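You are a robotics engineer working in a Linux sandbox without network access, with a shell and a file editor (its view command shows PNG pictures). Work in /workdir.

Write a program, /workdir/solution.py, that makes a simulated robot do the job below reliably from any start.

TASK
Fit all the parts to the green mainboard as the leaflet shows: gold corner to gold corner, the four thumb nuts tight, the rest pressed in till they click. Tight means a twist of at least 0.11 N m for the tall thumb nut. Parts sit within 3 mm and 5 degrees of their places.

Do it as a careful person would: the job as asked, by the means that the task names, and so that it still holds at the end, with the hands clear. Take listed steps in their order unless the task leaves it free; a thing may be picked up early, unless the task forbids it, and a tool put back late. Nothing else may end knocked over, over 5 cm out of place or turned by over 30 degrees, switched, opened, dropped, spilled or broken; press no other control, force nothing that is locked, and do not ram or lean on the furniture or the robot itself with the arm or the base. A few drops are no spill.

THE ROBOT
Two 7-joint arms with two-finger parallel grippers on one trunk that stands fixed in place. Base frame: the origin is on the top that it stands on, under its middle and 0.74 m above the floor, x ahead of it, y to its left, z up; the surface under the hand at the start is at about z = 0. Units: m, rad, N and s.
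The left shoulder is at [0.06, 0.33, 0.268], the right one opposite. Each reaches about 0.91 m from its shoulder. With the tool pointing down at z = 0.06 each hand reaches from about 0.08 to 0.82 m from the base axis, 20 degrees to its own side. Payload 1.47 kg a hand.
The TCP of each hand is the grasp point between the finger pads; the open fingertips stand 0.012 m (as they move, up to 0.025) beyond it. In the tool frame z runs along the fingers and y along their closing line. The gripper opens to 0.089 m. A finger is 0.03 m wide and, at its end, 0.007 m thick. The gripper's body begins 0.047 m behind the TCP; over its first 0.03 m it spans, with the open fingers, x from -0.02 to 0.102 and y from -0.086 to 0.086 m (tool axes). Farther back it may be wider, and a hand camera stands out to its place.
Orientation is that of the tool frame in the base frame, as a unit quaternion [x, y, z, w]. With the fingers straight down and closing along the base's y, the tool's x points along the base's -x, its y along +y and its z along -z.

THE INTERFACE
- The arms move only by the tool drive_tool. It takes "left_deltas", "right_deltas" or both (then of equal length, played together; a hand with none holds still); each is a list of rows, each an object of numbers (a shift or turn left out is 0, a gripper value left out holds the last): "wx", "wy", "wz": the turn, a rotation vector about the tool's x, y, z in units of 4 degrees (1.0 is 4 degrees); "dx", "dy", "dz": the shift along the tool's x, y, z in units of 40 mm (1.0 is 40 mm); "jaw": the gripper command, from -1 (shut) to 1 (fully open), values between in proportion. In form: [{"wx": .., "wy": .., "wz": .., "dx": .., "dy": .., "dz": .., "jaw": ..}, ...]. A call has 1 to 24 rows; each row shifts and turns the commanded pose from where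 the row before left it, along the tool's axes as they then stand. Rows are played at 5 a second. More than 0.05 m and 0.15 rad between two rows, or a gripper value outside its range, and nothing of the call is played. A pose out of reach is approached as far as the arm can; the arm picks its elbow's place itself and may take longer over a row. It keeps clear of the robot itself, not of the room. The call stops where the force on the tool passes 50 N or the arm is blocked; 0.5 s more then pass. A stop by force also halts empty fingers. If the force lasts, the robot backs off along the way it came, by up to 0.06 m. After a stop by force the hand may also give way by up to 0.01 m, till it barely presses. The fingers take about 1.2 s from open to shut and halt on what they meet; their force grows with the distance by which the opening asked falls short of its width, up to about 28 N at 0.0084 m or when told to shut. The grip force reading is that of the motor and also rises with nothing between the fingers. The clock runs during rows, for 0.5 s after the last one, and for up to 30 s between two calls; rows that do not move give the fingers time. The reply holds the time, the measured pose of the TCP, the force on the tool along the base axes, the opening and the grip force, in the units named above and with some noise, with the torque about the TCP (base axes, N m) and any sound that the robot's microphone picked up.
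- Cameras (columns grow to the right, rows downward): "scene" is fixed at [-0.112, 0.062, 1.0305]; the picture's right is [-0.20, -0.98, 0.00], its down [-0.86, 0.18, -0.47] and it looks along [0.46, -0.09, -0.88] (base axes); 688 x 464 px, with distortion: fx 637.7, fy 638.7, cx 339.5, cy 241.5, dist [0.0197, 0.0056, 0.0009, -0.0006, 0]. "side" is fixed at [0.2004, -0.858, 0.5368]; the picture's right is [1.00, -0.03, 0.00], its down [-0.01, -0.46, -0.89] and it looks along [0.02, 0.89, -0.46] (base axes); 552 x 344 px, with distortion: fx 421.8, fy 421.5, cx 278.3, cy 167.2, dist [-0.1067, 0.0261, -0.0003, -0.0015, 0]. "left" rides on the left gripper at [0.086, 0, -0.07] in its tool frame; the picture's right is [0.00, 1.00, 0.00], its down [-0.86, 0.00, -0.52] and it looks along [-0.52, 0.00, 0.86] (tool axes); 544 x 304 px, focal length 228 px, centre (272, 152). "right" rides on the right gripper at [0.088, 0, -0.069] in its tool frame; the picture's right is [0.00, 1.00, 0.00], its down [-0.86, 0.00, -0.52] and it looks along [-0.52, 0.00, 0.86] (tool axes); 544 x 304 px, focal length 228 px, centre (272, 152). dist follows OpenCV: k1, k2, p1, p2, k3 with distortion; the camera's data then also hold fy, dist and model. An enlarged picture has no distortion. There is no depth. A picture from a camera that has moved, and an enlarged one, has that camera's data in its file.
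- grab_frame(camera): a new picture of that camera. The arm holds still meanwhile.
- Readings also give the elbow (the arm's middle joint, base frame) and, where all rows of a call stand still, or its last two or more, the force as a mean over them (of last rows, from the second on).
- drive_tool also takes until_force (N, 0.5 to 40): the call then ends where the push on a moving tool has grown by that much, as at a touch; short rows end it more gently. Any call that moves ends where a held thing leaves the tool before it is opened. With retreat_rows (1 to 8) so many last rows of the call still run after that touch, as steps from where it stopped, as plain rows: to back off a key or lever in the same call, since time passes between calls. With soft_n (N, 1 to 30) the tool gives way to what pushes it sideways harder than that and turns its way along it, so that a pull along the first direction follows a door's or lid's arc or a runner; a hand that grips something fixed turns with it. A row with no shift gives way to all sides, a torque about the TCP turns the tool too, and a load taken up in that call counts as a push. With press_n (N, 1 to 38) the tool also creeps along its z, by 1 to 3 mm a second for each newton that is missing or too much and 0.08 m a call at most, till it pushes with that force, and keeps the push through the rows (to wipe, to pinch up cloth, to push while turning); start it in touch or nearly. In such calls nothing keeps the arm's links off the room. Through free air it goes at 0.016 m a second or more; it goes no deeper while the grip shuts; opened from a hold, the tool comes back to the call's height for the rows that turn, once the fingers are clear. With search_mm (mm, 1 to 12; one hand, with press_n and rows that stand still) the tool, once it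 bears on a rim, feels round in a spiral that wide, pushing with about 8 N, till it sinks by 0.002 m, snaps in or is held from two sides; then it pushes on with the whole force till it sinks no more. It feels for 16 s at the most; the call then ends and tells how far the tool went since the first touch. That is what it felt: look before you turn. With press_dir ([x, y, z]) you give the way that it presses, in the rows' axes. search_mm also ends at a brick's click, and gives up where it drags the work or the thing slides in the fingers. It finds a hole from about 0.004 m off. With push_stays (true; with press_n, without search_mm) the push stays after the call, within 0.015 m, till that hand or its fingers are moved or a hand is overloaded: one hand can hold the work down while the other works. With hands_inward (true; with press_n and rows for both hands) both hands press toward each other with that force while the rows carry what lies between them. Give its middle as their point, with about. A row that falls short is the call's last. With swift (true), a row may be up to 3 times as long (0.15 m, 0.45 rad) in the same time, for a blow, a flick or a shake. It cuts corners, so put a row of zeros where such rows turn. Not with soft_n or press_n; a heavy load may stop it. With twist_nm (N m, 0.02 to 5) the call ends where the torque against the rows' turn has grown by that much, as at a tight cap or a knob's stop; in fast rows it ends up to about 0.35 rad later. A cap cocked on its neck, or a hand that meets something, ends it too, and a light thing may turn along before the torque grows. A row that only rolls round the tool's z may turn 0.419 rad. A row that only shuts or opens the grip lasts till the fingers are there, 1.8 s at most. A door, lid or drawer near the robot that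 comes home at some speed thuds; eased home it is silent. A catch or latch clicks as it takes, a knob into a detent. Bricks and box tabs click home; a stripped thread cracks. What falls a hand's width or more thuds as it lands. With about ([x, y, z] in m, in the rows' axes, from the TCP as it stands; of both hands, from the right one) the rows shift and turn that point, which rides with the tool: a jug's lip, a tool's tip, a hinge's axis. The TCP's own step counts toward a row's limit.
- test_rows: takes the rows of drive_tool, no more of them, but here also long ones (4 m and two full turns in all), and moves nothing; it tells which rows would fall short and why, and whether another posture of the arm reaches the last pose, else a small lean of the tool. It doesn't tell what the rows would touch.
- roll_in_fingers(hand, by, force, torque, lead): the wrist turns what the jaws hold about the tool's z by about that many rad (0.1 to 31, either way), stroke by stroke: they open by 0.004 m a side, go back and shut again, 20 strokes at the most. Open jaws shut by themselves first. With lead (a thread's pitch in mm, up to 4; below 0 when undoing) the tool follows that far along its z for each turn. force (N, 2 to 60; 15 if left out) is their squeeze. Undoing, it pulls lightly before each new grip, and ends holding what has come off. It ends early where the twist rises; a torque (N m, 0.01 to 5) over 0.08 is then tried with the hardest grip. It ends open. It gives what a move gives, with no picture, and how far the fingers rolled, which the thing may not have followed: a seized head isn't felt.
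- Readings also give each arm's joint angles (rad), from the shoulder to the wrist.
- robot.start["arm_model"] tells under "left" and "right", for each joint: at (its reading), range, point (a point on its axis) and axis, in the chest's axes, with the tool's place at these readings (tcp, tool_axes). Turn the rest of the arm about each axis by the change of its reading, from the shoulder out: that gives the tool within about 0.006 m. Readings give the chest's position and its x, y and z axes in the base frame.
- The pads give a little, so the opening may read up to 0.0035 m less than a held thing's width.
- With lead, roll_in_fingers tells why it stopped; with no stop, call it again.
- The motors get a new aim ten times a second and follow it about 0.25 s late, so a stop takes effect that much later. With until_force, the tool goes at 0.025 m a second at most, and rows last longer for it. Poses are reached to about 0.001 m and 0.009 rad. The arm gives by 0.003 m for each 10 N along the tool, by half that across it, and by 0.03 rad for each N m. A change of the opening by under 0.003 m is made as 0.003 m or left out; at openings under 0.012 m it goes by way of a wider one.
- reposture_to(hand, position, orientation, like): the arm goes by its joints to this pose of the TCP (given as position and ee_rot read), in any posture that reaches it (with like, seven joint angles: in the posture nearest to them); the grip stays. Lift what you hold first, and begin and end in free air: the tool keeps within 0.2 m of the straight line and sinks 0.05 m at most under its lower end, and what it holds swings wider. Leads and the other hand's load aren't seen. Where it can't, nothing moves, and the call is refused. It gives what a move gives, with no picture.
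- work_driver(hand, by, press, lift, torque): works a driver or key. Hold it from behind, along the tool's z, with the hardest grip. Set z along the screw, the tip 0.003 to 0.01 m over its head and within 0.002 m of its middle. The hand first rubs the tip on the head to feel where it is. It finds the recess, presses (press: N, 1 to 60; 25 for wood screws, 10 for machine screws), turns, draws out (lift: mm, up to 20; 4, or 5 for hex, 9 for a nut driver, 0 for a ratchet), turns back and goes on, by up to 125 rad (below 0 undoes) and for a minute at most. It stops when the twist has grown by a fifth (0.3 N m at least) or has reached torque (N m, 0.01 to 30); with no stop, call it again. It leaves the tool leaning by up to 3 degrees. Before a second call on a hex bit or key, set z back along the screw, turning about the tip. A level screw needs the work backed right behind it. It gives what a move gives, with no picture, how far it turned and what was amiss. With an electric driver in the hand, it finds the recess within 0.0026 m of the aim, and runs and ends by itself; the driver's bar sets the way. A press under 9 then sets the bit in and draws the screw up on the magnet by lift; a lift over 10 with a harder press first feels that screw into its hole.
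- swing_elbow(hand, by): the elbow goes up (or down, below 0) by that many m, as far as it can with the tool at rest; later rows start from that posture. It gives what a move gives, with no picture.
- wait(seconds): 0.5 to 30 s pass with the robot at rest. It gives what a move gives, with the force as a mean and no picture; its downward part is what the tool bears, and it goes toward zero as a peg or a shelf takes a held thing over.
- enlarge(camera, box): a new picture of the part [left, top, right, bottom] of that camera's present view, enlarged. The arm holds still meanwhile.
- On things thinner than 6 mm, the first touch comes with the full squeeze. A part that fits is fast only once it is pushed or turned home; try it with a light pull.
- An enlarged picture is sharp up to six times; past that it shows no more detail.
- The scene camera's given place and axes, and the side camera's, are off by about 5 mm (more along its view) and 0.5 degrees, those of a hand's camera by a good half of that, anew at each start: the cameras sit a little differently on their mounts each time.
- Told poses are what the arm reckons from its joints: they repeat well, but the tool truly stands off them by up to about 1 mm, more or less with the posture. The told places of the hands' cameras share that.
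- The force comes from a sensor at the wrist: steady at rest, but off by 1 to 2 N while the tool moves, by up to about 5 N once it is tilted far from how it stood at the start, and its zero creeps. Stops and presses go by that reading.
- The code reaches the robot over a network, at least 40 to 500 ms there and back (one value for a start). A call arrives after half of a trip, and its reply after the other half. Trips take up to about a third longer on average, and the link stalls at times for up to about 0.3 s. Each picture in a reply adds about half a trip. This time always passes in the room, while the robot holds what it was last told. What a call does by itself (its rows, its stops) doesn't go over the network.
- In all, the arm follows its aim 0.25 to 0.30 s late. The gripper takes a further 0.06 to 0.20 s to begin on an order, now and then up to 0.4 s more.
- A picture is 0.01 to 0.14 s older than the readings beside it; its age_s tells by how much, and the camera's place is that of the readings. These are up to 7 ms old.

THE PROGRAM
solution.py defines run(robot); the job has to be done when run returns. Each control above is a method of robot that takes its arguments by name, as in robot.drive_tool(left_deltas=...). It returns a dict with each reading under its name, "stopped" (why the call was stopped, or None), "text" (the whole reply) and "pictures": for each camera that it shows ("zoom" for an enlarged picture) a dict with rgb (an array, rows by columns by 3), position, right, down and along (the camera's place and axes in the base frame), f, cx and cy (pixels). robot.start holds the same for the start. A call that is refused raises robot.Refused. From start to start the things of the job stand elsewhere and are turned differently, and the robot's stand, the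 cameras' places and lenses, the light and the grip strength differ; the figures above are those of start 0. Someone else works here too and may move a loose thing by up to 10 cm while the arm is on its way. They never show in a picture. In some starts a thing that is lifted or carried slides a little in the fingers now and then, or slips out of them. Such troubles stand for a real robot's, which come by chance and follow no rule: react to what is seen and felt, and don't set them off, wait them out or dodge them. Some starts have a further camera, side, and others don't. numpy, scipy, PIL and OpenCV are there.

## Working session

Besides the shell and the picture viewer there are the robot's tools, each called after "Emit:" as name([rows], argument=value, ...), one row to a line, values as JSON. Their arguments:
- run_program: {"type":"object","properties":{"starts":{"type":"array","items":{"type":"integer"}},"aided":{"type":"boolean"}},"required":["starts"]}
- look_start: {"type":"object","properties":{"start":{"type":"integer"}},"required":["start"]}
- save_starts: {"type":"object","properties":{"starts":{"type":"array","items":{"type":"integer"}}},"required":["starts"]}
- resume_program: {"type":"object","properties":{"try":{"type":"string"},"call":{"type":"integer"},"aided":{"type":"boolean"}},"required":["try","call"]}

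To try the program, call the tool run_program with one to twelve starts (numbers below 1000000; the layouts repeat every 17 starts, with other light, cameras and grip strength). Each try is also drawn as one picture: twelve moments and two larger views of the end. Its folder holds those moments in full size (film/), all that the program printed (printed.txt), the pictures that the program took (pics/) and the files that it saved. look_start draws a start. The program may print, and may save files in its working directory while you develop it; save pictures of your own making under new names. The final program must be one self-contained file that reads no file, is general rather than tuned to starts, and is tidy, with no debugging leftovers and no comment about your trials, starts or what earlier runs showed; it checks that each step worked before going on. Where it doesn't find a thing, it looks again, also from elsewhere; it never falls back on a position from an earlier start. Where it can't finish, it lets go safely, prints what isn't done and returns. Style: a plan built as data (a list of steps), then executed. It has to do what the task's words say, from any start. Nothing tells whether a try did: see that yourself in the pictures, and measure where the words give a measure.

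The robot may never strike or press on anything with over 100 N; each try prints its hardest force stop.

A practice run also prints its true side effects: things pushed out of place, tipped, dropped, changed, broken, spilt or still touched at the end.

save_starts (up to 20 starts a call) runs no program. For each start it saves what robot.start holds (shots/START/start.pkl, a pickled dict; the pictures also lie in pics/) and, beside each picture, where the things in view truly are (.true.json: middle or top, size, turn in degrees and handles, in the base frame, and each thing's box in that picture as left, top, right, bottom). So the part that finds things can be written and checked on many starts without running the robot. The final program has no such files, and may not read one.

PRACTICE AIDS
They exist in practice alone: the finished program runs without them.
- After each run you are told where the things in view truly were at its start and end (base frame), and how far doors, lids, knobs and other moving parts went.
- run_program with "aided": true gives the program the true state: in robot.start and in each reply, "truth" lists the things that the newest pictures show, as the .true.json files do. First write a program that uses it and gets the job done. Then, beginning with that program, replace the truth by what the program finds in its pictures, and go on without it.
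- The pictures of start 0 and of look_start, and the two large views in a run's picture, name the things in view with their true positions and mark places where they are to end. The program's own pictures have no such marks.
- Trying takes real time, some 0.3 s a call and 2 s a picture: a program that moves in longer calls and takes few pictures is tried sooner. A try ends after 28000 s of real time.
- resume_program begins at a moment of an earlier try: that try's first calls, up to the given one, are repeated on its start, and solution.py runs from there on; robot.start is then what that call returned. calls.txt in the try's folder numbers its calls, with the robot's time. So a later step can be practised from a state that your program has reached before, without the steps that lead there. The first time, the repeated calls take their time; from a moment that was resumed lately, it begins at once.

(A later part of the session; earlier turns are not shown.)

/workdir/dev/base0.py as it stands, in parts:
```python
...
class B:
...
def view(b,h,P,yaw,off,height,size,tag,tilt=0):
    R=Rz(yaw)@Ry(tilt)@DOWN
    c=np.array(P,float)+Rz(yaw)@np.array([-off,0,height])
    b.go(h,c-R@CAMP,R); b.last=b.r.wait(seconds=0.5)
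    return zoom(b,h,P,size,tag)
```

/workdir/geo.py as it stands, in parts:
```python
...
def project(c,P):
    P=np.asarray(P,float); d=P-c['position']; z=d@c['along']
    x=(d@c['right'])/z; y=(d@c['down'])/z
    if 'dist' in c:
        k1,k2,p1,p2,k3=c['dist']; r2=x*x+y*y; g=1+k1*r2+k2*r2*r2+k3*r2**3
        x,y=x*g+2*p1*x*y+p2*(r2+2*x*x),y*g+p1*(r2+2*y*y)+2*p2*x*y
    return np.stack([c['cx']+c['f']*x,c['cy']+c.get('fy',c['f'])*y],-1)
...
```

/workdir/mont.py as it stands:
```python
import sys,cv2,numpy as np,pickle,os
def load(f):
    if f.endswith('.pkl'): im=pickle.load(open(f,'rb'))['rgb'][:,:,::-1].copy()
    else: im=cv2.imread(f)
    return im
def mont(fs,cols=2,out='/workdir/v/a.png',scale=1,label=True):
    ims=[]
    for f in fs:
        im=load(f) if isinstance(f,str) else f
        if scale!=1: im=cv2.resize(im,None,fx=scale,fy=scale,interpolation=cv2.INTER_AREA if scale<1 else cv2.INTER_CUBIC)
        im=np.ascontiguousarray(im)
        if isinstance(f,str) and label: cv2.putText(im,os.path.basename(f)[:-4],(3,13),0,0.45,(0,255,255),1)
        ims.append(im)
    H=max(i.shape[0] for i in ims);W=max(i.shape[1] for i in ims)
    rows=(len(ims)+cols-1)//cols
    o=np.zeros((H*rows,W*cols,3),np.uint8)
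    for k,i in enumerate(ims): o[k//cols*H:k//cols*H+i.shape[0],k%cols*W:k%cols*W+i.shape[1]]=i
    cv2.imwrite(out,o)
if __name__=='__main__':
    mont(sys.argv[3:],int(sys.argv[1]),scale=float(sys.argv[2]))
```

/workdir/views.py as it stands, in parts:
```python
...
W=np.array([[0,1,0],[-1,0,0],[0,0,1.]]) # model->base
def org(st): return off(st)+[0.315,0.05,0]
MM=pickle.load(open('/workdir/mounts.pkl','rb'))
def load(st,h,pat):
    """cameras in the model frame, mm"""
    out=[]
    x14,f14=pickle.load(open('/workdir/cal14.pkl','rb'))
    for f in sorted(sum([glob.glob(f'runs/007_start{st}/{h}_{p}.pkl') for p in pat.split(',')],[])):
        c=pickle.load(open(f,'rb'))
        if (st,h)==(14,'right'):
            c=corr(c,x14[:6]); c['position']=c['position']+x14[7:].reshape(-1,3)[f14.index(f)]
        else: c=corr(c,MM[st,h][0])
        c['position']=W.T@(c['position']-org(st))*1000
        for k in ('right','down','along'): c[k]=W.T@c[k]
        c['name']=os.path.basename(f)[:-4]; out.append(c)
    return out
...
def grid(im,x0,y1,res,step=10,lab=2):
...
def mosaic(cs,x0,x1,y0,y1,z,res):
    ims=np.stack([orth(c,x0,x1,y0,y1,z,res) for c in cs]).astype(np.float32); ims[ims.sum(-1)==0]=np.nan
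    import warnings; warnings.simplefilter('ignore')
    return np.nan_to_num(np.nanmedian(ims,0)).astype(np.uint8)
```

View /workdir/v/a.png

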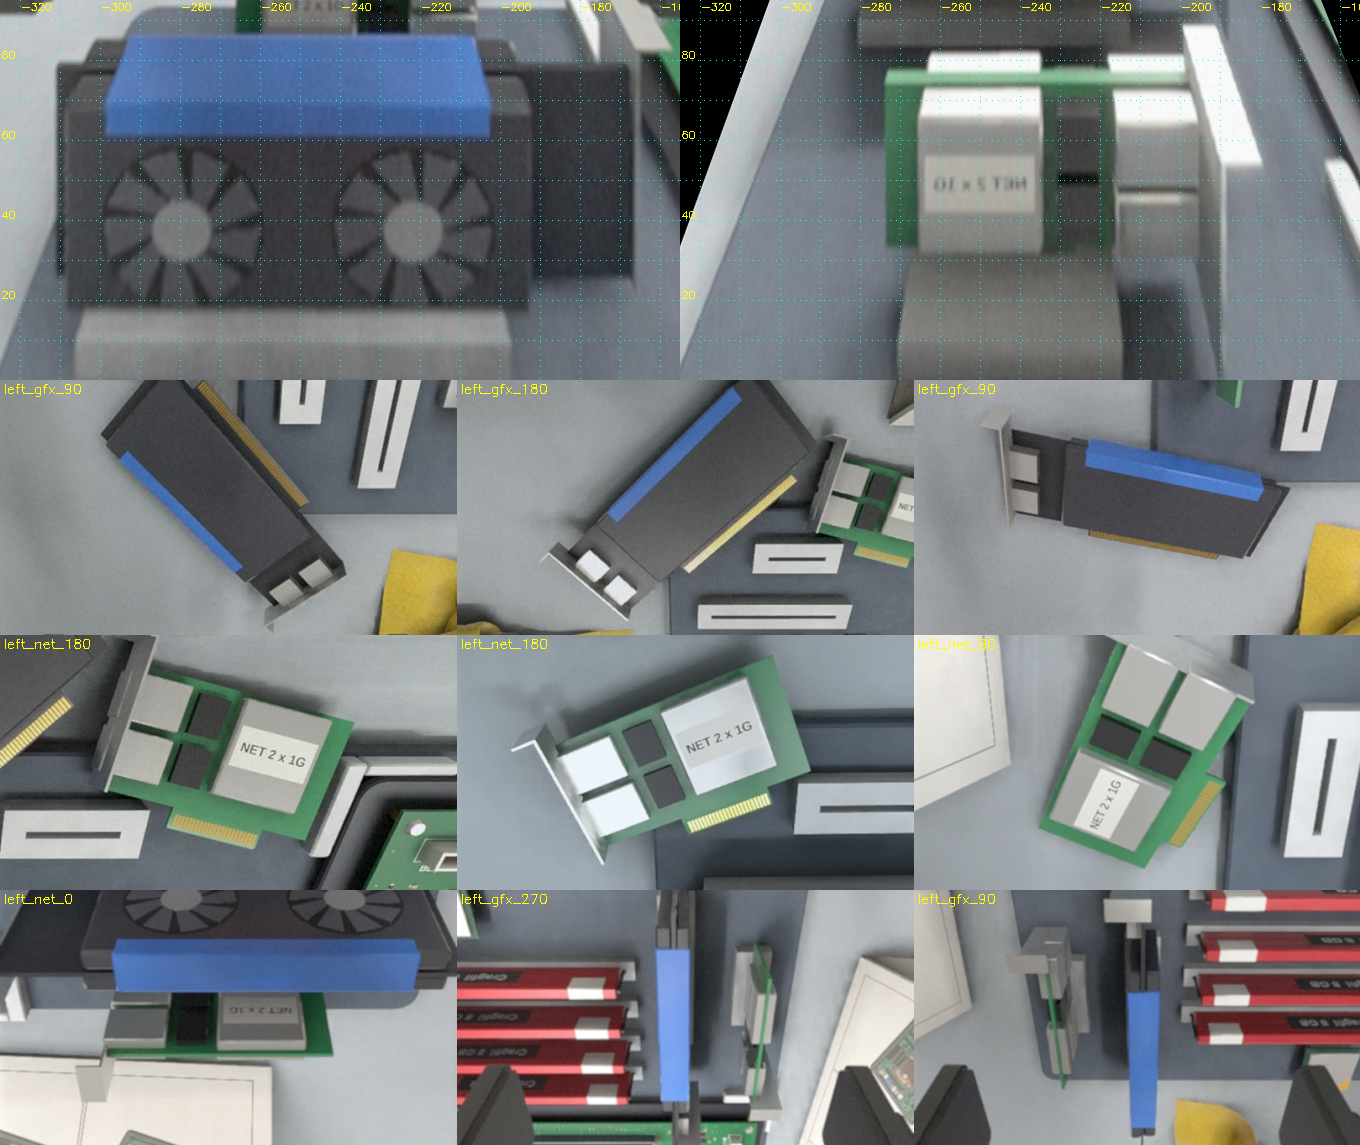

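```bash
cd /workdir; python3 - <<'E'
from views import *
def crop(cs,P,half,pick=0):
    out=[]
    for c in cs:
        u=project(c,P); z=(np.array(P)-c['position'])@c['along']; r=half*c['f']/z
        if r*0.8<u[0]<544-r*0.8 and r*0.6<u[1]<304-r*0.6:
            d=np.array(P)-c['position']; out.append((-np.hypot(*d[:2])/abs(d[2]),c,u,r))
    out.sort(key=lambda x:x[0]); _,c,u,r=out[pick]; s=170/r
    M=np.array([[-s,0,170+s*u[0]],[0,-s,130+s*u[1]]])
    im=cv2.warpAffine(c['rgb'][:,:,::-1].copy(),M,(340,260),flags=cv2.INTER_CUBIC); im=(255*(im/255)**0.7).astype(np.uint8)
    cv2.putText(im,c['name'],(2,12),0,0.4,(0,255,255)); return im
cs=load(14,'right','q*')
ims=[crop(cs,[21,-35,33],36),crop(cs,[56,-64,38],18),crop(cs,[-60,70,30],32),crop(cs,[21,-93,30],38),crop(cs,[-110,99,33],15),crop(cs,[41,101,33],16),crop(cs,[-55,36,35],24),crop(cs,[-55,-100,35],24)]
g=load(3,'left','cpu*'); ims+=[crop(g,[-299,-75,24],30,0),crop(g,[-299,-75,24],30,2)]
g=load(3,'left','ramA*'); ims+=[crop(g,[-214,-105,28],30,0)]
g=load(3,'left','ramB*'); ims+=[crop(g,[-214,20,28],30,1)]
mont(ims,4); a=cv2.imread('v/a.png')
mont(['runs/007_start10/right_nutup_90.pkl','runs/007_start10/right_beep_180.pkl','runs/007_start11/right_nut_0.pkl','runs/007_start1/right_sec_180.pkl','runs/007_start1/right_sec_90.pkl','runs/007_start13/right_rails_180.pkl'],3,scale=0.84);b=cv2.imread('v/a.png')
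cv2.imwrite('v/a.png',np.vstack([a,b[:,:a.shape[1]]]))
E
```

```text
Traceback (most recent call last):
  File "<stdin>", line 13, in <module>
  File "<stdin>", line 8, in crop
IndexError: list index out of range
```

View /workdir/v/a.png

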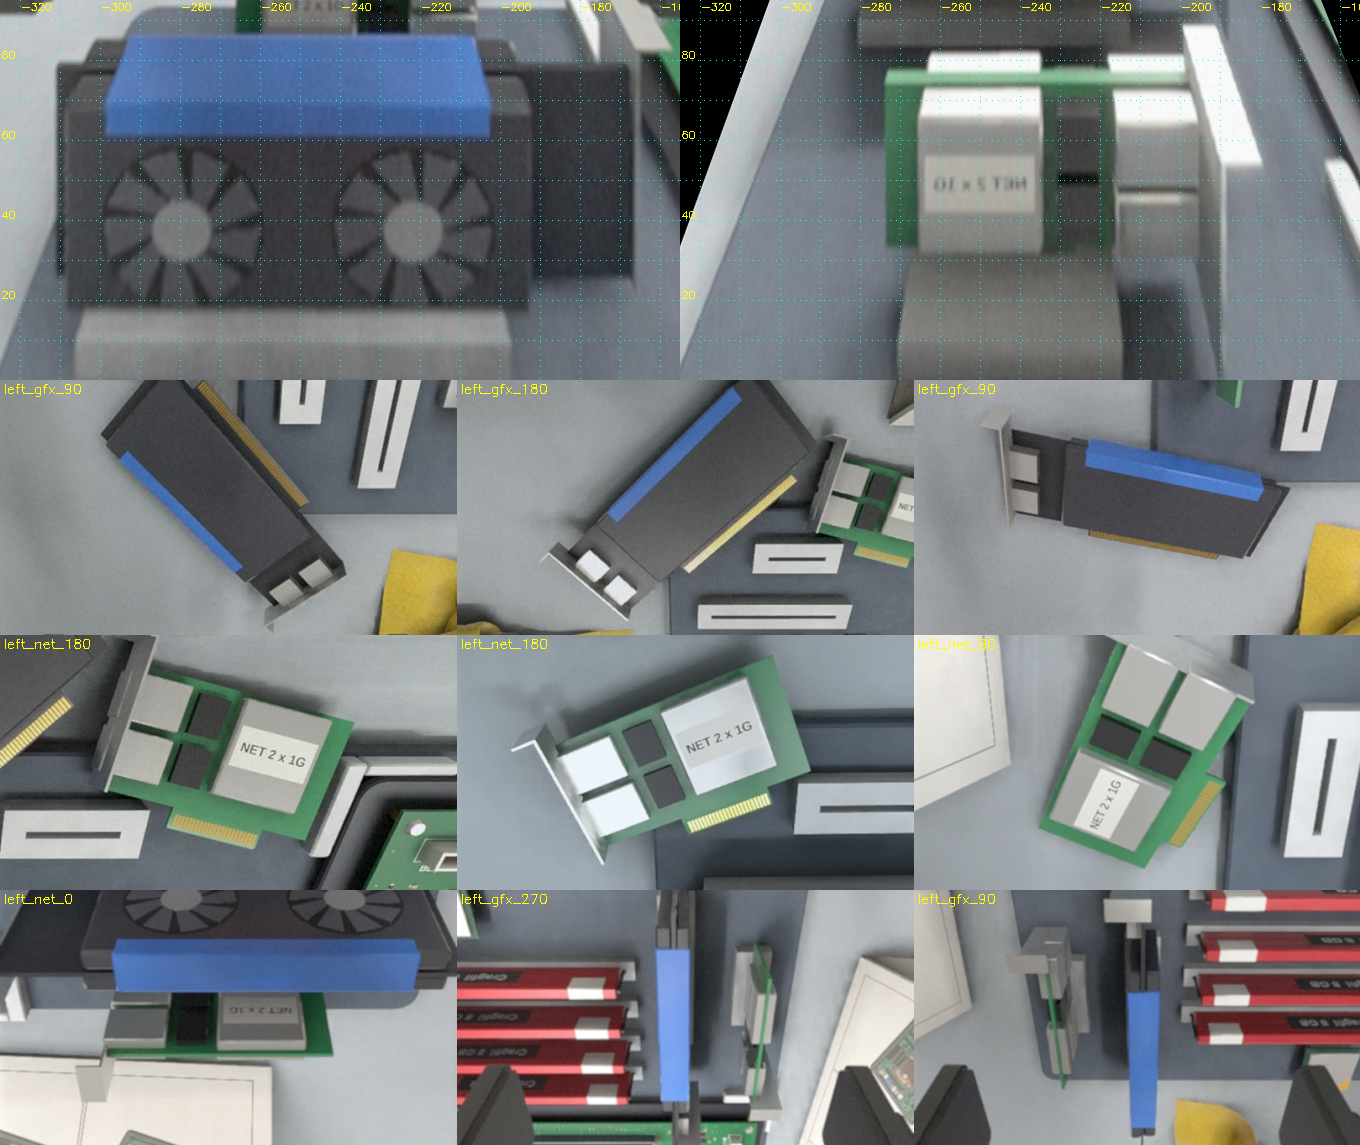

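```bash
cd /workdir; cat >> views.py <<'E'
def crop(cs,P,half,pick=0):
    out=[]
    for c in cs:
        u=project(c,P); z=(np.array(P)-c['position'])@c['along']; r=half*c['f']/z
        m=min(u[0],544-u[0],u[1],304-u[1])/r
        d=np.array(P)-c['position']; out.append((-np.hypot(*d[:2])/abs(d[2])-10*min(m,0.55),c,u,r))
    out.sort(key=lambda x:x[0]); _,c,u,r=out[pick]; s=170/r
    M=np.array([[-s,0,170+s*u[0]],[0,-s,130+s*u[1]]])
    im=cv2.warpAffine(c['rgb'][:,:,::-1].copy(),M,(340,260),flags=cv2.INTER_CUBIC); im=(255*(im/255)**0.7).astype(np.uint8)
    cv2.putText(im,c['name'],(2,12),0,0.4,(0,255,255)); return im
E
rm v/a.png; python3 - <<'E'
from views import *
cs=load(14,'right','q*')
ims=[crop(cs,[21,-35,33],36),crop(cs,[56,-64,38],18),crop(cs,[-60,70,30],32),crop(cs,[21,-93,30],38),crop(cs,[-110,99,33],15),crop(cs,[41,101,33],16),crop(cs,[-55,36,35],24),crop(cs,[-55,-100,35],24)]
g=load(3,'left','cpu*'); ims+=[crop(g,[-299,-75,24],30,0),crop(g,[-299,-75,24],30,2)]
g=load(3,'left','ramA*'); ims+=[crop(g,[-214,-105,28],30,0)]
g=load(3,'left','ramB*'); ims+=[crop(g,[-214,20,28],30,1)]
mont(ims,4,out='v/b.png'); a=cv2.imread('v/b.png')
mont(['runs/007_start10/right_nutup_90.pkl','runs/007_start10/right_beep_180.pkl','runs/007_start11/right_nut_0.pkl','runs/007_start1/right_sec_180.pkl','runs/007_start1/right_sec_90.pkl','runs/007_start13/right_rails_180.pkl'],3,scale=0.84,out='v/b.png');b=cv2.imread('v/b.png')
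cv2.imwrite('v/a.png',np.vstack([a,b[:,:a.shape[1]]]))
E
```

```text
(no output)
```

View /workdir/v/a.png

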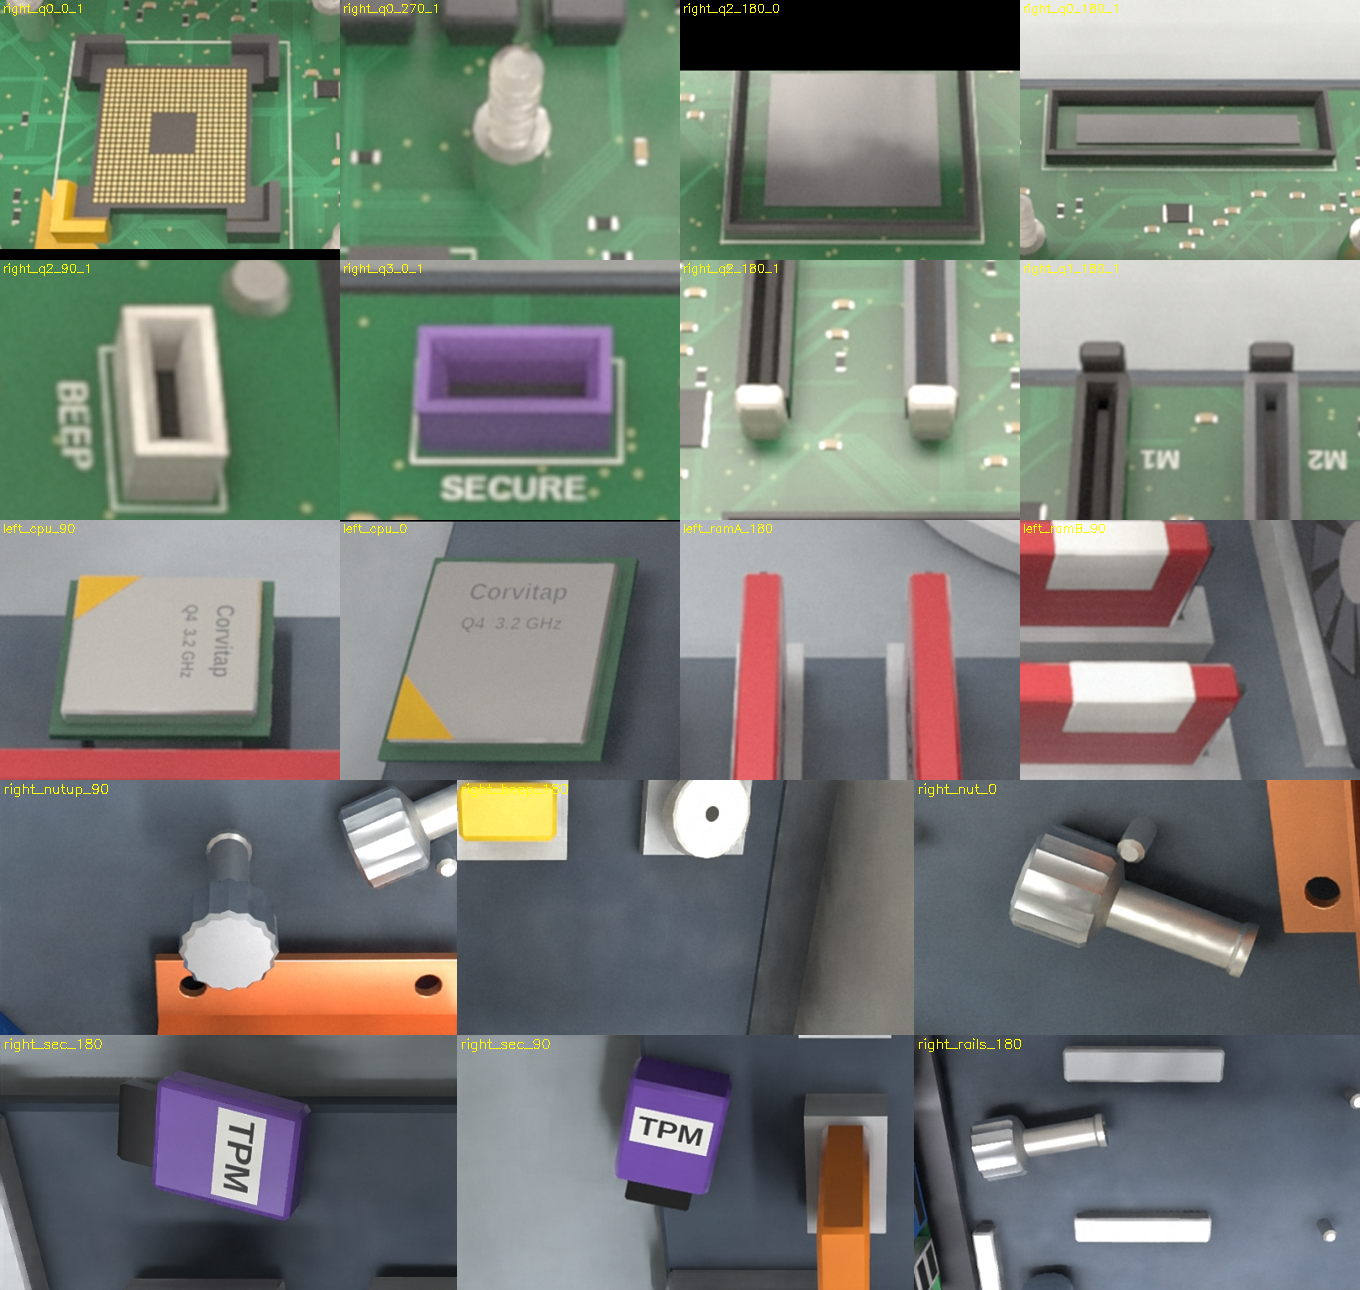

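```bash
cd /workdir; mkdir -p src; cat > src/10_geometry.py <<'E'
# ---------------------------------------------------------------------------
# Geometry. Lengths are in mm throughout; poses are 4 x 4 matrices.
# ---------------------------------------------------------------------------

X, Y, Z = np.eye(3)


def pose(R=None, p=(0, 0, 0)):
    T = np.eye(4)
    if R is not None:
        T[:3, :3] = R
    T[:3, 3] = p
    return T


def shift(x=0.0, y=0.0, z=0.0):
    return pose(None, (x, y, z))


def rotation(axis, degrees):
    return Rotation.from_rotvec(np.radians(degrees) * np.asarray(axis, float)).as_matrix()


def turn(axis, degrees):
    return pose(rotation(axis, degrees))


def inverse(T):
    return pose(T[:3, :3].T, -T[:3, :3].T @ T[:3, 3])


def apply(T, points):
    return np.asarray(points, float) @ T[:3, :3].T + T[:3, 3]


def step_pose(v):
    """The pose of a shift v[:3] and a rotation vector v[3:]."""
    return pose(Rotation.from_rotvec(v[3:6]).as_matrix(), v[:3])


def rotvec(R):
    return Rotation.from_matrix(R).as_rotvec()


def angle_between(A, B):
    return np.degrees(np.linalg.norm(rotvec(A[:3, :3].T @ B[:3, :3])))


def distance(A, B):
    return np.linalg.norm(A[:3, 3] - B[:3, 3])


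def dot(a, b):
    return (a * b).sum(-1)


def unit(v):
    v = np.asarray(v, float)
    return v / (np.linalg.norm(v, axis=-1, keepdims=True) + 1e-12)


def box(x0, x1, y0, y1, z0, z1, colour="grey"):
    return (x0, x1, y0, y1, z0, z1, colour, False)


def block(x, y, length, width, z0, z1, colour="grey"):
    return box(x - length / 2, x + length / 2, y - width / 2, y + width / 2, z0, z1, colour)


def rod(x, y, diameter, z0, z1, colour="grey"):
    return block(x, y, diameter, diameter, z0, z1, colour)[:-1] + (True,)


def frame(x, y, length, width, wall, z0, z1, colour):
    """Four walls round an opening."""
    a, b = (length - wall) / 2, (width - wall) / 2
    return ([block(x + s * a, y, wall, width, z0, z1, colour) for s in (-1, 1)]
            + [block(x, y + s * b, length, wall, z0, z1, colour) for s in (-1, 1)])


class Shape:
    """A union of boxes and upright rods, with sample points along its edges."""

    def __init__(self, solids, step=2.0):
        self.solids = list(solids)
        bounds = np.array([s[:6] for s in solids], float).reshape(-1, 3, 2)
        self.mid = bounds.mean(2)
        self.half = (bounds[:, :, 1] - bounds[:, :, 0]) / 2
        self.colour = np.array([s[6] for s in solids])
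        self.round = np.array([s[7] for s in solids])
        self.low, self.high = bounds[:, :, 0].min(0), bounds[:, :, 1].max(0)
        self.centre = (self.low + self.high) / 2
        self.radius = np.linalg.norm(self.high - self.low) / 2
        self.step = step

    def distances(self, points):
        """Signed distance of each point from each solid."""
        d = np.abs(points[..., None, :] - self.mid)
        if self.round.any():
            radial = np.hypot(d[..., 0], d[..., 1])
            d[..., 0] = np.where(self.round, radial, d[..., 0])
            d[..., 1] = np.where(self.round, -1e3, d[..., 1])
        d -= self.half
        return np.linalg.norm(np.maximum(d, 0), axis=-1) + np.minimum(d.max(-1), 0)

    def distance(self, points):
        return self.distances(points).min(-1)

    def hides(self, points, eye):
        """Whether the shape stands between each point and the eye."""
        o = points[:, None] - self.mid
        d = (eye - points + 1e-9)[:, None]
        a, b = (-self.half - o) / d, (self.half - o) / d
        enter, leave = np.minimum(a, b).max(-1), np.maximum(a, b).min(-1)
        if self.round.any():
            dd, od = dot(d[..., :2], d[..., :2]), dot(o[..., :2], d[..., :2])
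            disc = od ** 2 - dd * (dot(o[..., :2], o[..., :2]) - self.half[:, 0] ** 2)
            root = np.sqrt(np.maximum(disc, 0))
            enter = np.where(self.round, np.maximum(enter, (-od - root) / dd), enter)
            leave = np.where(self.round, np.minimum(leave, (-od + root) / dd), leave)
        return ((leave > np.maximum(enter, 0)) & (enter < 1)).any(1)

    def _along(self, length):
        n = max(1, int(round(length / self.step)))
        return (np.arange(n) + 0.5) / n * 2 - 1

    @cached_property
    def edges(self):
        """Solid, place in the solid (-1 to 1) and the two face normals of each edge point."""
        rows = []
        for k, half in enumerate(self.half):
            if self.round[k]:
                a = np.pi * self._along(max(2 * np.pi * half[0], 10 * self.step))
                rows += [(k, r + s * Z, r, s * Z) for s in (-1, 1)
                         for r in np.outer(np.cos(a), X) + np.outer(np.sin(a), Y)]
                continue
            for i, (t, m, n) in enumerate(((X, Y, Z), (Y, Z, X), (Z, X, Y))):
                if 2 * half[i] > 0.45 * self.step:
                    rows += [(k, u * t + a * m + b * n, a * m, b * n) for a in (-1, 1)
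                             for b in (-1, 1) for u in self._along(2 * half[i])]
        k, u, m, n = (np.array(column) for column in zip(*rows))
        points = self.mid[k] + self.half[k] * u
        alike = self.colour[k][:, None] == self.colour
        beside = [self.distances(points + 0.12 * s * (m - n)) < 0 for s in (1, -1)]
        buried = self.distance(points + 0.12 * (m + n)) < 0
        filled = [b.any(1) for b in beside]
        seam = ((beside[0] | beside[1]) & alike).any(1) & (filled[0] ^ filled[1]) & ~buried
        keep = ~seam & ~(buried & filled[0] & filled[1])
        lift = np.where(buried[:, None], np.where(filled[0][:, None], n - m, m - n), m + n)
        return k[keep], u[keep], m[keep], n[keep], lift[keep]

    def outline(self, eye):
        """The edge points seen from eye: solid, place in it, direction and weight."""
        k, u, m, n, lift = self.edges
        sight = eye - self.mid[k] - self.half[k] * u
        weight = np.where(dot(m, sight) * dot(n, sight) < 0, 1.0, 0.6)
        parts = [(k, u, np.cross(m, n), lift, weight)]
        for j in np.flatnonzero(self.round):
            v = (eye - self.mid[j])[:2]
            spread = np.arccos(min(1.0, self.half[j, 0] / (np.hypot(*v) + 1e-9)))
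            heights = self._along(2 * self.half[j, 2])
            for a in np.arctan2(v[1], v[0]) + np.array([-spread, spread]):
                r = np.tile([np.cos(a), np.sin(a), 0], (len(heights), 1))
                parts.append((np.full(len(r), j), r + np.outer(heights, Z),
                              np.tile(Z, (len(r), 1)), r, np.ones(len(r))))
        k, u, tangent, lift, weight = (np.concatenate(column) for column in zip(*parts))
        seen = ~self.hides(self.mid[k] + self.half[k] * u + 0.06 * lift, eye)
        return k[seen], u[seen], tangent[seen], weight[seen]

    def skin(self, step):
        """Points all over the outer surface, with their solids and normals."""
        rows = []
        for k, (mid, half) in enumerate(zip(self.mid, self.half)):
            ticks = [np.linspace(-h, h, 1 + int(np.ceil(2 * h / step))) for h in half]
            for i, axis in enumerate((X, Y, Z)):
                for s in (-1, 1):
                    face = ticks[:i] + [[s * half[i]]] + ticks[i + 1:]
                    p = np.stack(np.meshgrid(*face), -1).reshape(-1, 3)
                    normal = np.tile(s * axis, (len(p), 1))
                    if self.round[k]:
                        p[:, :2] = unit(p[:, :2]) * np.abs(p[:, :2]).max(1, keepdims=True)
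                        normal = normal if i == 2 else unit(p * [1, 1, 0])
                    rows.append((mid + p, np.full(len(p), k), normal))
        points, k, normals = (np.concatenate(column) for column in zip(*rows))
        outer = self.distance(points + 0.1 * normals) > 0
        return points[outer], k[outer], normals[outer]
E
cat > src/30_vision.py <<'E'
# ---------------------------------------------------------------------------
# Pictures, and fitting solid models to their edges
# ---------------------------------------------------------------------------

class View:
    """A picture without distortion; T is its camera's pose (x right, y down, z ahead)."""

    def __init__(self, rgb, T, f, cx, cy):
        self.rgb, self.T, self.f, self.c = np.ascontiguousarray(rgb), T, f, np.array([cx, cy])
        self.size = np.array(rgb.shape[1::-1])
        self.screens = []

    @property
    def eye(self):
        return self.T[:3, 3]

    def project(self, points):
        q = (points - self.eye) @ self.T[:3, :3]
        return self.c + self.f * q[..., :2] / np.maximum(q[..., 2:], 1.0)

    def on_plane(self, pixels, z):
        flat = (np.asarray(pixels, float) - self.c) / self.f
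        rays = np.concatenate([flat, np.ones_like(flat[..., :1])], -1) @ self.T[:3, :3].T
        return self.eye + rays * ((z - self.eye[2]) / rays[..., 2:])

    def scale(self, point):
        """Pixels for each mm at that point."""
        return self.f / ((point - self.eye) @ self.T[:3, 2])

    def shows(self, points, border=3):
        uv = self.project(points)
        seen = ((uv > border) & (uv < self.size - 1 - border)).all(-1)
        for shape, T in self.screens:
            back = inverse(T)
            seen &= ~shape.hides(apply(back, points), apply(back, self.eye))
        return seen

    @cached_property
    def slopes(self):
        """The colour gradients, scaled so that grain stays under about 1."""
        tone = cv2.GaussianBlur((self.rgb.astype(np.float32) / 255) ** 0.75, (0, 0), 1.1)
        gx, gy = cv2.Sobel(tone, -1, 1, 0), cv2.Sobel(tone, -1, 0, 1)
        grain = 2.2 * np.percentile(np.sqrt(dot(gx, gx) + dot(gy, gy))[::3, ::3], 30) + 0.012
        return gx / grain, gy / grain

    def edge_strength(self, pixels, normals):
        """How strong an edge with these normals is at these pixels (n by m by 2)."""
        pixels = pixels.astype(np.float32)
        gx, gy = (cv2.remap(g, pixels[..., 0], pixels[..., 1], cv2.INTER_LINEAR)
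                  for g in self.slopes)
        nx, ny = normals[:, None, :1], normals[:, None, 1:]
        across, along = gx * nx + gy * ny, gy * nx - gx * ny
        return np.sqrt(dot(across, across)) - 1.2 * np.sqrt(dot(along, along))


class Matches:
    """For each visible edge point of a posed shape, the picture's best edge near it."""

    def __init__(self, view, shape, T, reach):
        k, u, tangent, weight = shape.outline(apply(inverse(T), view.eye))
        local = shape.mid[k] + shape.half[k] * u
        points = apply(T, local)
        uv = view.project(points)
        along = view.project(points + tangent @ T[:3, :3].T) - uv
        scale = view.scale(apply(T, shape.centre))
        length = np.linalg.norm(along, axis=1) / scale
        keep = view.shows(points) & (length > 0.15)
        self.share = weight[keep].sum() / max(weight.sum(), 1e-9)
        self.solid, self.place, self.local = k[keep], u[keep], local[keep]
        self.weight = (weight * np.minimum(length, 1))[keep]
        along = unit(along[keep])
        self.normal = along[:, ::-1] * [-1, 1]
        self.view, self.scale = view, scale
        self.offset = self.quality = self.target = np.zeros(0)
        if keep.any():
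            self._search(uv[keep], along, max(reach * scale, 1.5))

    def _search(self, uv, along, sigma):
        stride = max(1.0, sigma / 8)
        n = int(np.ceil(2.2 * sigma / stride))
        steps = np.arange(-n, n + 1) * stride
        line = uv[:, None] + steps[:, None] * self.normal[:, None]
        g = sum(self.view.edge_strength(line + s * along[:, None], self.normal)
                for s in (-1.5, 1.5)) / 2
        inner = g[:, 1:-1]
        peak = (inner >= g[:, :-2]) & (inner > g[:, 2:]) & (inner > 0.7)
        merit = peak * np.sqrt(np.clip(inner, 0, 30)) * np.exp(-0.5 * (steps[1:-1] / sigma) ** 2)
        rows, best = np.arange(len(g)), merit.argmax(1) + 1
        a, b, c = g[rows, best - 1], g[rows, best], g[rows, best + 1]
        self.offset = steps[best] + stride * np.clip(
            0.5 * (a - c) / np.minimum(a - 2 * b + c, -1e-6), -0.5, 0.5)
        self.quality = peak[rows, best - 1] * np.clip((b - 0.4) / 2.0, 0, 1)
        self.target = dot(uv, self.normal) + self.offset

    def misses(self, points, view=None):
        """How far, in mm across the line of sight, these points lie off their edges."""
        return (dot((view or self.view).project(points), self.normal) - self.target) / self.scale

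    def agreement(self):
        """The weighted number of points that lie on an edge."""
        near = np.exp(-0.5 * (self.offset / max(0.45 * self.scale, 1.2)) ** 2)
        return (self.weight * self.quality * near).sum()
E
cat > src/00_head.py <<'E'
import itertools
from dataclasses import dataclass, field
from functools import cached_property

import cv2
import numpy as np
from scipy.optimize import least_squares
from scipy.spatial.transform import Rotation
E
cat > dims.py <<'E'
import views as V
from mont import mont
for f in ('00_head','10_geometry','30_vision'): exec(open(f'/workdir/src/{f}.py').read())
np.set_printoptions(precision=2,suppress=True,linewidth=200)
def mk(c,half=0.5):
    v=View(c['rgb'],pose(np.stack([c['right'],c['down'],c['along']],1),c['position']),c['f'],c['cx']-HALF,c['cy']-HALF); v.name=c['name']; return v
HALF=0.0
def vs(st,h,pat): return [mk(c) for c in V.load(st,h,pat)]
def fit_dims(build,P,obs,step=1.5,reaches=(1.5,1,0.7,0.5,0.4,0.3),fixed=(),sig=1.5,quiet=False):
    """obs: list of [views,T,free]"""
    names=[n for n in P if n not in fixed]; P=dict(P); P0=dict(P)
    for reach in reaches:
        sh=Shape(build(**P),step)
        ms=[(i,Matches(v,sh,o[1],reach)) for i,o in enumerate(obs) for v in o[0]]; ms=[(i,m) for i,m in ms if len(m.offset)>3]
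        def un(x):
            Q=dict(P); Q.update(zip(names,x[:len(names)])); d=x[len(names):].reshape(-1,6)*[1,1,1,.02,.02,.02]
            return Q,[o[1]@step_pose(d[i]*o[2]) for i,o in enumerate(obs)]
        def f(x):
            Q,Ts=un(x); b=np.array([s[:6] for s in build(**Q)]).reshape(-1,3,2); mid=b.mean(2); half=(b[...,1]-b[...,0])/2
            r=[]
            for i,m in ms:
                e=m.misses(apply(Ts[i],mid[m.solid]+half[m.solid]*m.place)); c=0.4*reach
                r.append(np.sqrt(m.weight*m.quality)*np.sign(e)*np.sqrt(np.log1p((e/c)**2)))
            return np.concatenate(r+[(x[:len(names)]-[P0[n] for n in names])/sig,x[len(names):]/5])
        s=least_squares(f,np.r_[[P[n] for n in names],np.zeros(6*len(obs))],max_nfev=12); P,Ts=un(s.x)
        for o,T in zip(obs,Ts): o[1]=T
    sc=sum(m.agreement() for _,m in ms)/sum(m.weight.sum() for _,m in ms)
    sd=np.sqrt(np.diag(np.linalg.inv(s.jac.T@s.jac)))
    if not quiet: print('score %.2f'%sc,' '.join(f'{n}={P[n]:.2f}'+('?' if sd[i]>0.3 else '') for i,n in enumerate(names)))
    return P,sc
def overlay(v,items,zoom=None):
    im=(255*(v.rgb[:,:,::-1]/255)**0.75).astype(np.uint8); im=np.ascontiguousarray(im)
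    for sh,T in items:
        k,u,t,w=sh.outline(apply(inverse(T),v.eye))
        for p in v.project(apply(T,sh.mid[k]+sh.half[k]*u)):
            if np.abs(p).max()<2000: cv2.circle(im,(int(p[0]*16),int(p[1]*16)),10,(0,0,255),-1,cv2.LINE_AA,4)
    return im
E
cat > d_board.py <<'E'
from dims import *
vv=vs(14,'right','q*'); I=np.eye(4)
def sock(x,y,l,w,wall,z): return frame(x,y,l,w,wall,28,z,'a')
for n,(x,y,l,w,wall) in dict(white=(-109.7,99.3,15.5,8.5,1.5),orange=(-109.7,61,21.5,8,1.5),yellow=(-4.5,99.3,18,10.5,1.5),purple=(41.3,101.5,18.5,10,1.5),net=(65.3,69,41.5,8,1.5),gfx=(28,31.5,90,8,1.5),blue=(-60.2,70.7,44.5,34.5,1.5),narrow=(21.7,-93.2,62.5,16.5,1.5),m4=(-114.3,-33.3,7.5,140,1.2),m3=(-90.3,-33.3,7.5,140,1.2),m2=(-66.3,-33.3,7.5,140,1.2),m1=(-42.3,-33.3,7.5,140,1.2)).items():
    best=max((fit_dims(sock,dict(x=x,y=y,l=l,w=w,wall=wall,z=z),[[vv,I,0]],reaches=(1,0.5,0.3),quiet=True) for z in (32,34,36,38)),key=lambda r:r[1])
    print(n,end=' '); fit_dims(sock,best[0],[[vv,I,0]],reaches=(0.4,0.3))
def studs(x,y,a,b,d0,z0,d1,z1): return [s for i in (-1,1) for j in (-1,1) for s in (rod(x+i*a,y+j*b,d0,28,z0,'a'),rod(x+i*a,y+j*b,d1,z0,z1,'b'))]
best=max((fit_dims(studs,dict(x=21.6,y=-35,a=34.2,b=29.6,d0=8,z0=z0,d1=5.5,z1=z1),[[vv,I,0]],reaches=(1,0.5,0.3),quiet=True) for z0 in (36,38,40) for z1 in (47,50,53,56)),key=lambda r:r[1]); fit_dims(studs,best[0],[[vv,I,0]],reaches=(0.4,0.3))
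def cpu(x,y,o,leg,wall,z,p,zp): return [block(x,y,p,p,28,zp,'g')]+[s for i in (-1,1) for j in (-1,1) for s in (block(x+i*(o-leg/2),y+j*(o-wall/2),leg,wall,28,z,'a'),block(x+i*(o-wall/2),y+j*(o-leg/2),wall,leg,28,z,'a'))]
best=max((fit_dims(cpu,dict(x=21.6,y=-35.3,o=22.7,leg=11,wall=2,z=z,p=31,zp=zp),[[vv,I,0]],reaches=(1,0.5,0.3),quiet=True) for z in (34,36,38) for zp in (31,33)),key=lambda r:r[1]); fit_dims(cpu,best[0],[[vv,I,0]],reaches=(0.4,0.3))
E
time python3 d_board.py
```

```text
white score 0.85 x=-109.47 y=98.96 l=15.24 w=7.89 wall=1.25 z=35.65
orange score 0.81 x=-109.41 y=60.92 l=21.48 w=8.32 wall=1.27 z=35.70
yellow score 0.85 x=-4.50 y=98.93 l=17.24 w=9.74 wall=1.23 z=38.69
purple score 0.79 x=41.42 y=101.88 l=18.42 w=9.32 wall=1.30 z=35.74
net score 0.71 x=65.39 y=68.94 l=40.69 w=7.92 wall=1.51 z=36.36
gfx score 0.82 x=27.48 y=31.93 l=90.72 w=8.00 wall=1.63 z=36.54
blue score 0.81 x=-60.43 y=70.84 l=45.63 w=35.59 wall=2.48 z=30.57
narrow score 0.78 x=22.09 y=-93.31 l=62.24 w=16.49 wall=1.21 z=33.33
m4 score 0.85 x=-114.39 y=-33.13 l=7.67 w=139.81 wall=1.58 z=34.94
m3 score 0.76 x=-89.65 y=-33.50 l=6.05 w=139.16 wall=0.01 z=34.76
m2 score 0.87 x=-66.44 y=-33.97 l=7.68 w=138.10 wall=1.57 z=34.88
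m1 score 0.74 x=-42.45 y=-33.15 l=7.55 w=139.78 wall=1.53 z=34.75
score 0.69 x=21.51 y=-35.13 a=33.96 b=28.99 d0=8.04 z0=39.75 d1=5.06 z1=53.35
score 0.78 x=21.50 y=-35.10 o=22.63 leg=10.69 wall=2.21 z=35.09 p=30.93 zp=32.19
real	0m27.627s
user	0m47.784s
sys	0m0.163s
```

```bash
cd /workdir; sed -i 's/return off(st)+\[0.315,0.05,0\]/return off(st)+[0.32,0.06,0]/' views.py
python3 - <<'E'
from views import *
a=mosaic(load(13,'right','rails*,pins*,narrow*,blue*,boot*,board*'),100,340,-140,140,15,0.4)
b=mosaic(load(3,'left','ram*,cpu*,gfx*,net*,board*')+load(11,'left','hold*')*3,-330,-90,-140,140,19,0.4)
c=mosaic(load(1,'right','mods*,key*,hold*'),150,330,50,130,19,0.3)
c=grid(c,150,130,0.3)
o=np.hstack([grid(b,-330,140,0.4),grid(a,100,140,0.4)])
d=load(14,'right','board180_20')[0]['rgb'][20:287,:,::-1]
cv2.imwrite('v/a.png',np.vstack([o,np.hstack([c,d,np.zeros((267,1200-544-600,3),np.uint8)])]))
E
```

```text
(no output)
```

View /workdir/v/a.png

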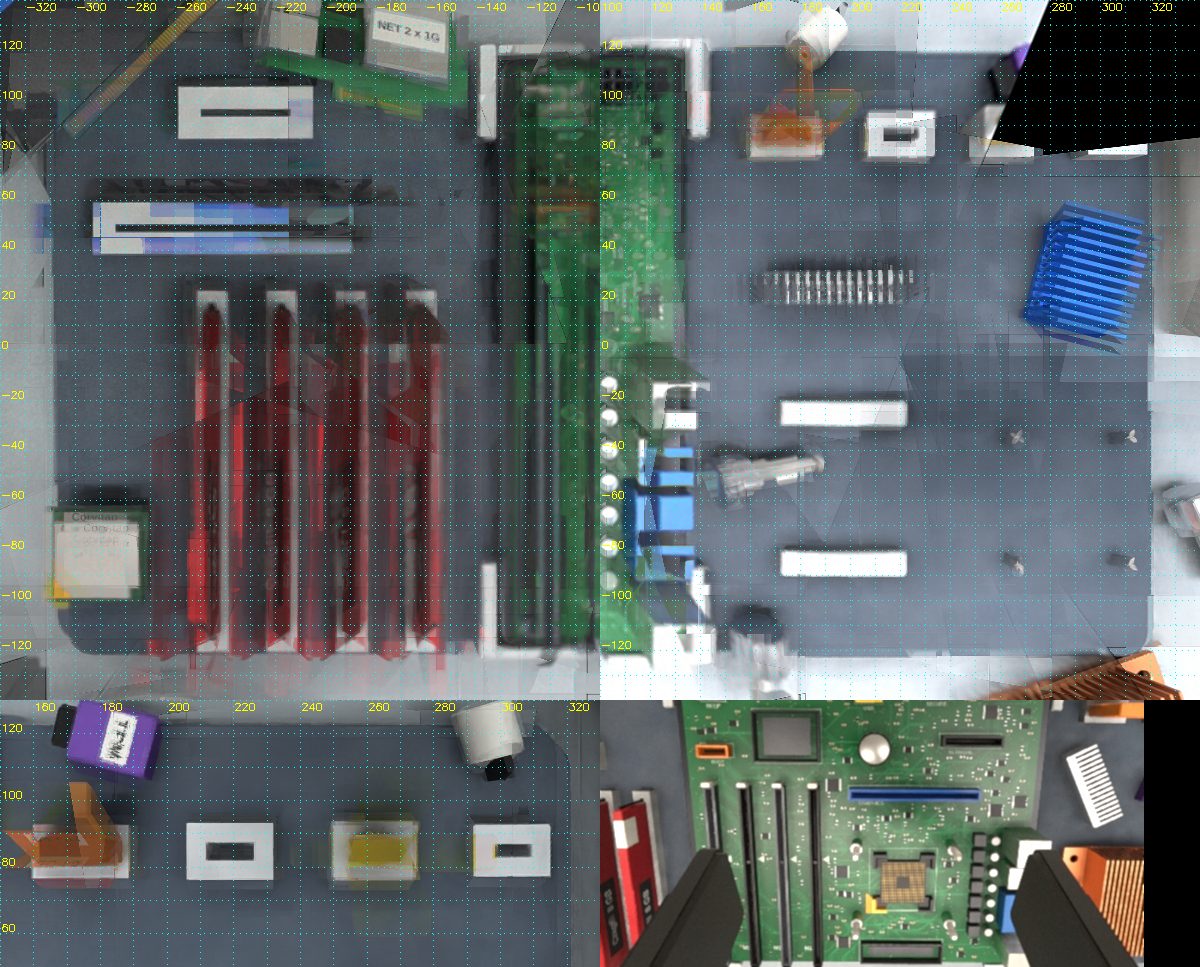

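```bash
cd /workdir; python3 - <<'E'
from views import *
from scipy.spatial.transform import Rotation as Rot
def porth(cs,C,yaw,a,b,res,tilt=0):
    R=(Rot.from_euler('z',yaw,degrees=True)*Rot.from_euler('y',tilt,degrees=True)).as_matrix()
    cs=[dict(c,position=R.T@(c['position']-C),right=R.T@c['right'],down=R.T@c['down'],along=R.T@c['along']) for c in cs]
    im=mosaic(cs,-a,a,-b,b,0,res); return grid((255*(im/255)**0.7).astype(np.uint8),-a,b,res,5 if a<40 else 10,2 if a<40 else 1 if a<60 else 2)
def M(st,p): return W.T@(np.array(p)-org(st))*1000
ims=[porth(load(11,'right','cu*'),M(11,[0.265,-0.088,0.042]),0,50,42,0.22),
porth(load(13,'right','narrow*'),M(13,[0.345,-0.084,0.032]),0,34,28,0.15),
porth(load(13,'right','blue*'),M(13,[0.348,-0.18,0.029]),76,34,28,0.15),
porth(load(1,'left','net*'),M(1,[0.435,0.412,0.021]),112+90,50,42,0.22),
porth(load(11,'left','gfx*'),M(11,[0.453,0.413,0.024]),133+90,85,45,0.24,-5)]
a=np.hstack([i[:370,:453] for i in ims[:3]]); b=np.hstack([ims[3][:370,:453],ims[4][:370],np.zeros((370,1359-453-ims[4].shape[1],3),np.uint8)])
cv2.imwrite('v/a.png',np.vstack([a,b]))
E
```

```text
(no output)
```

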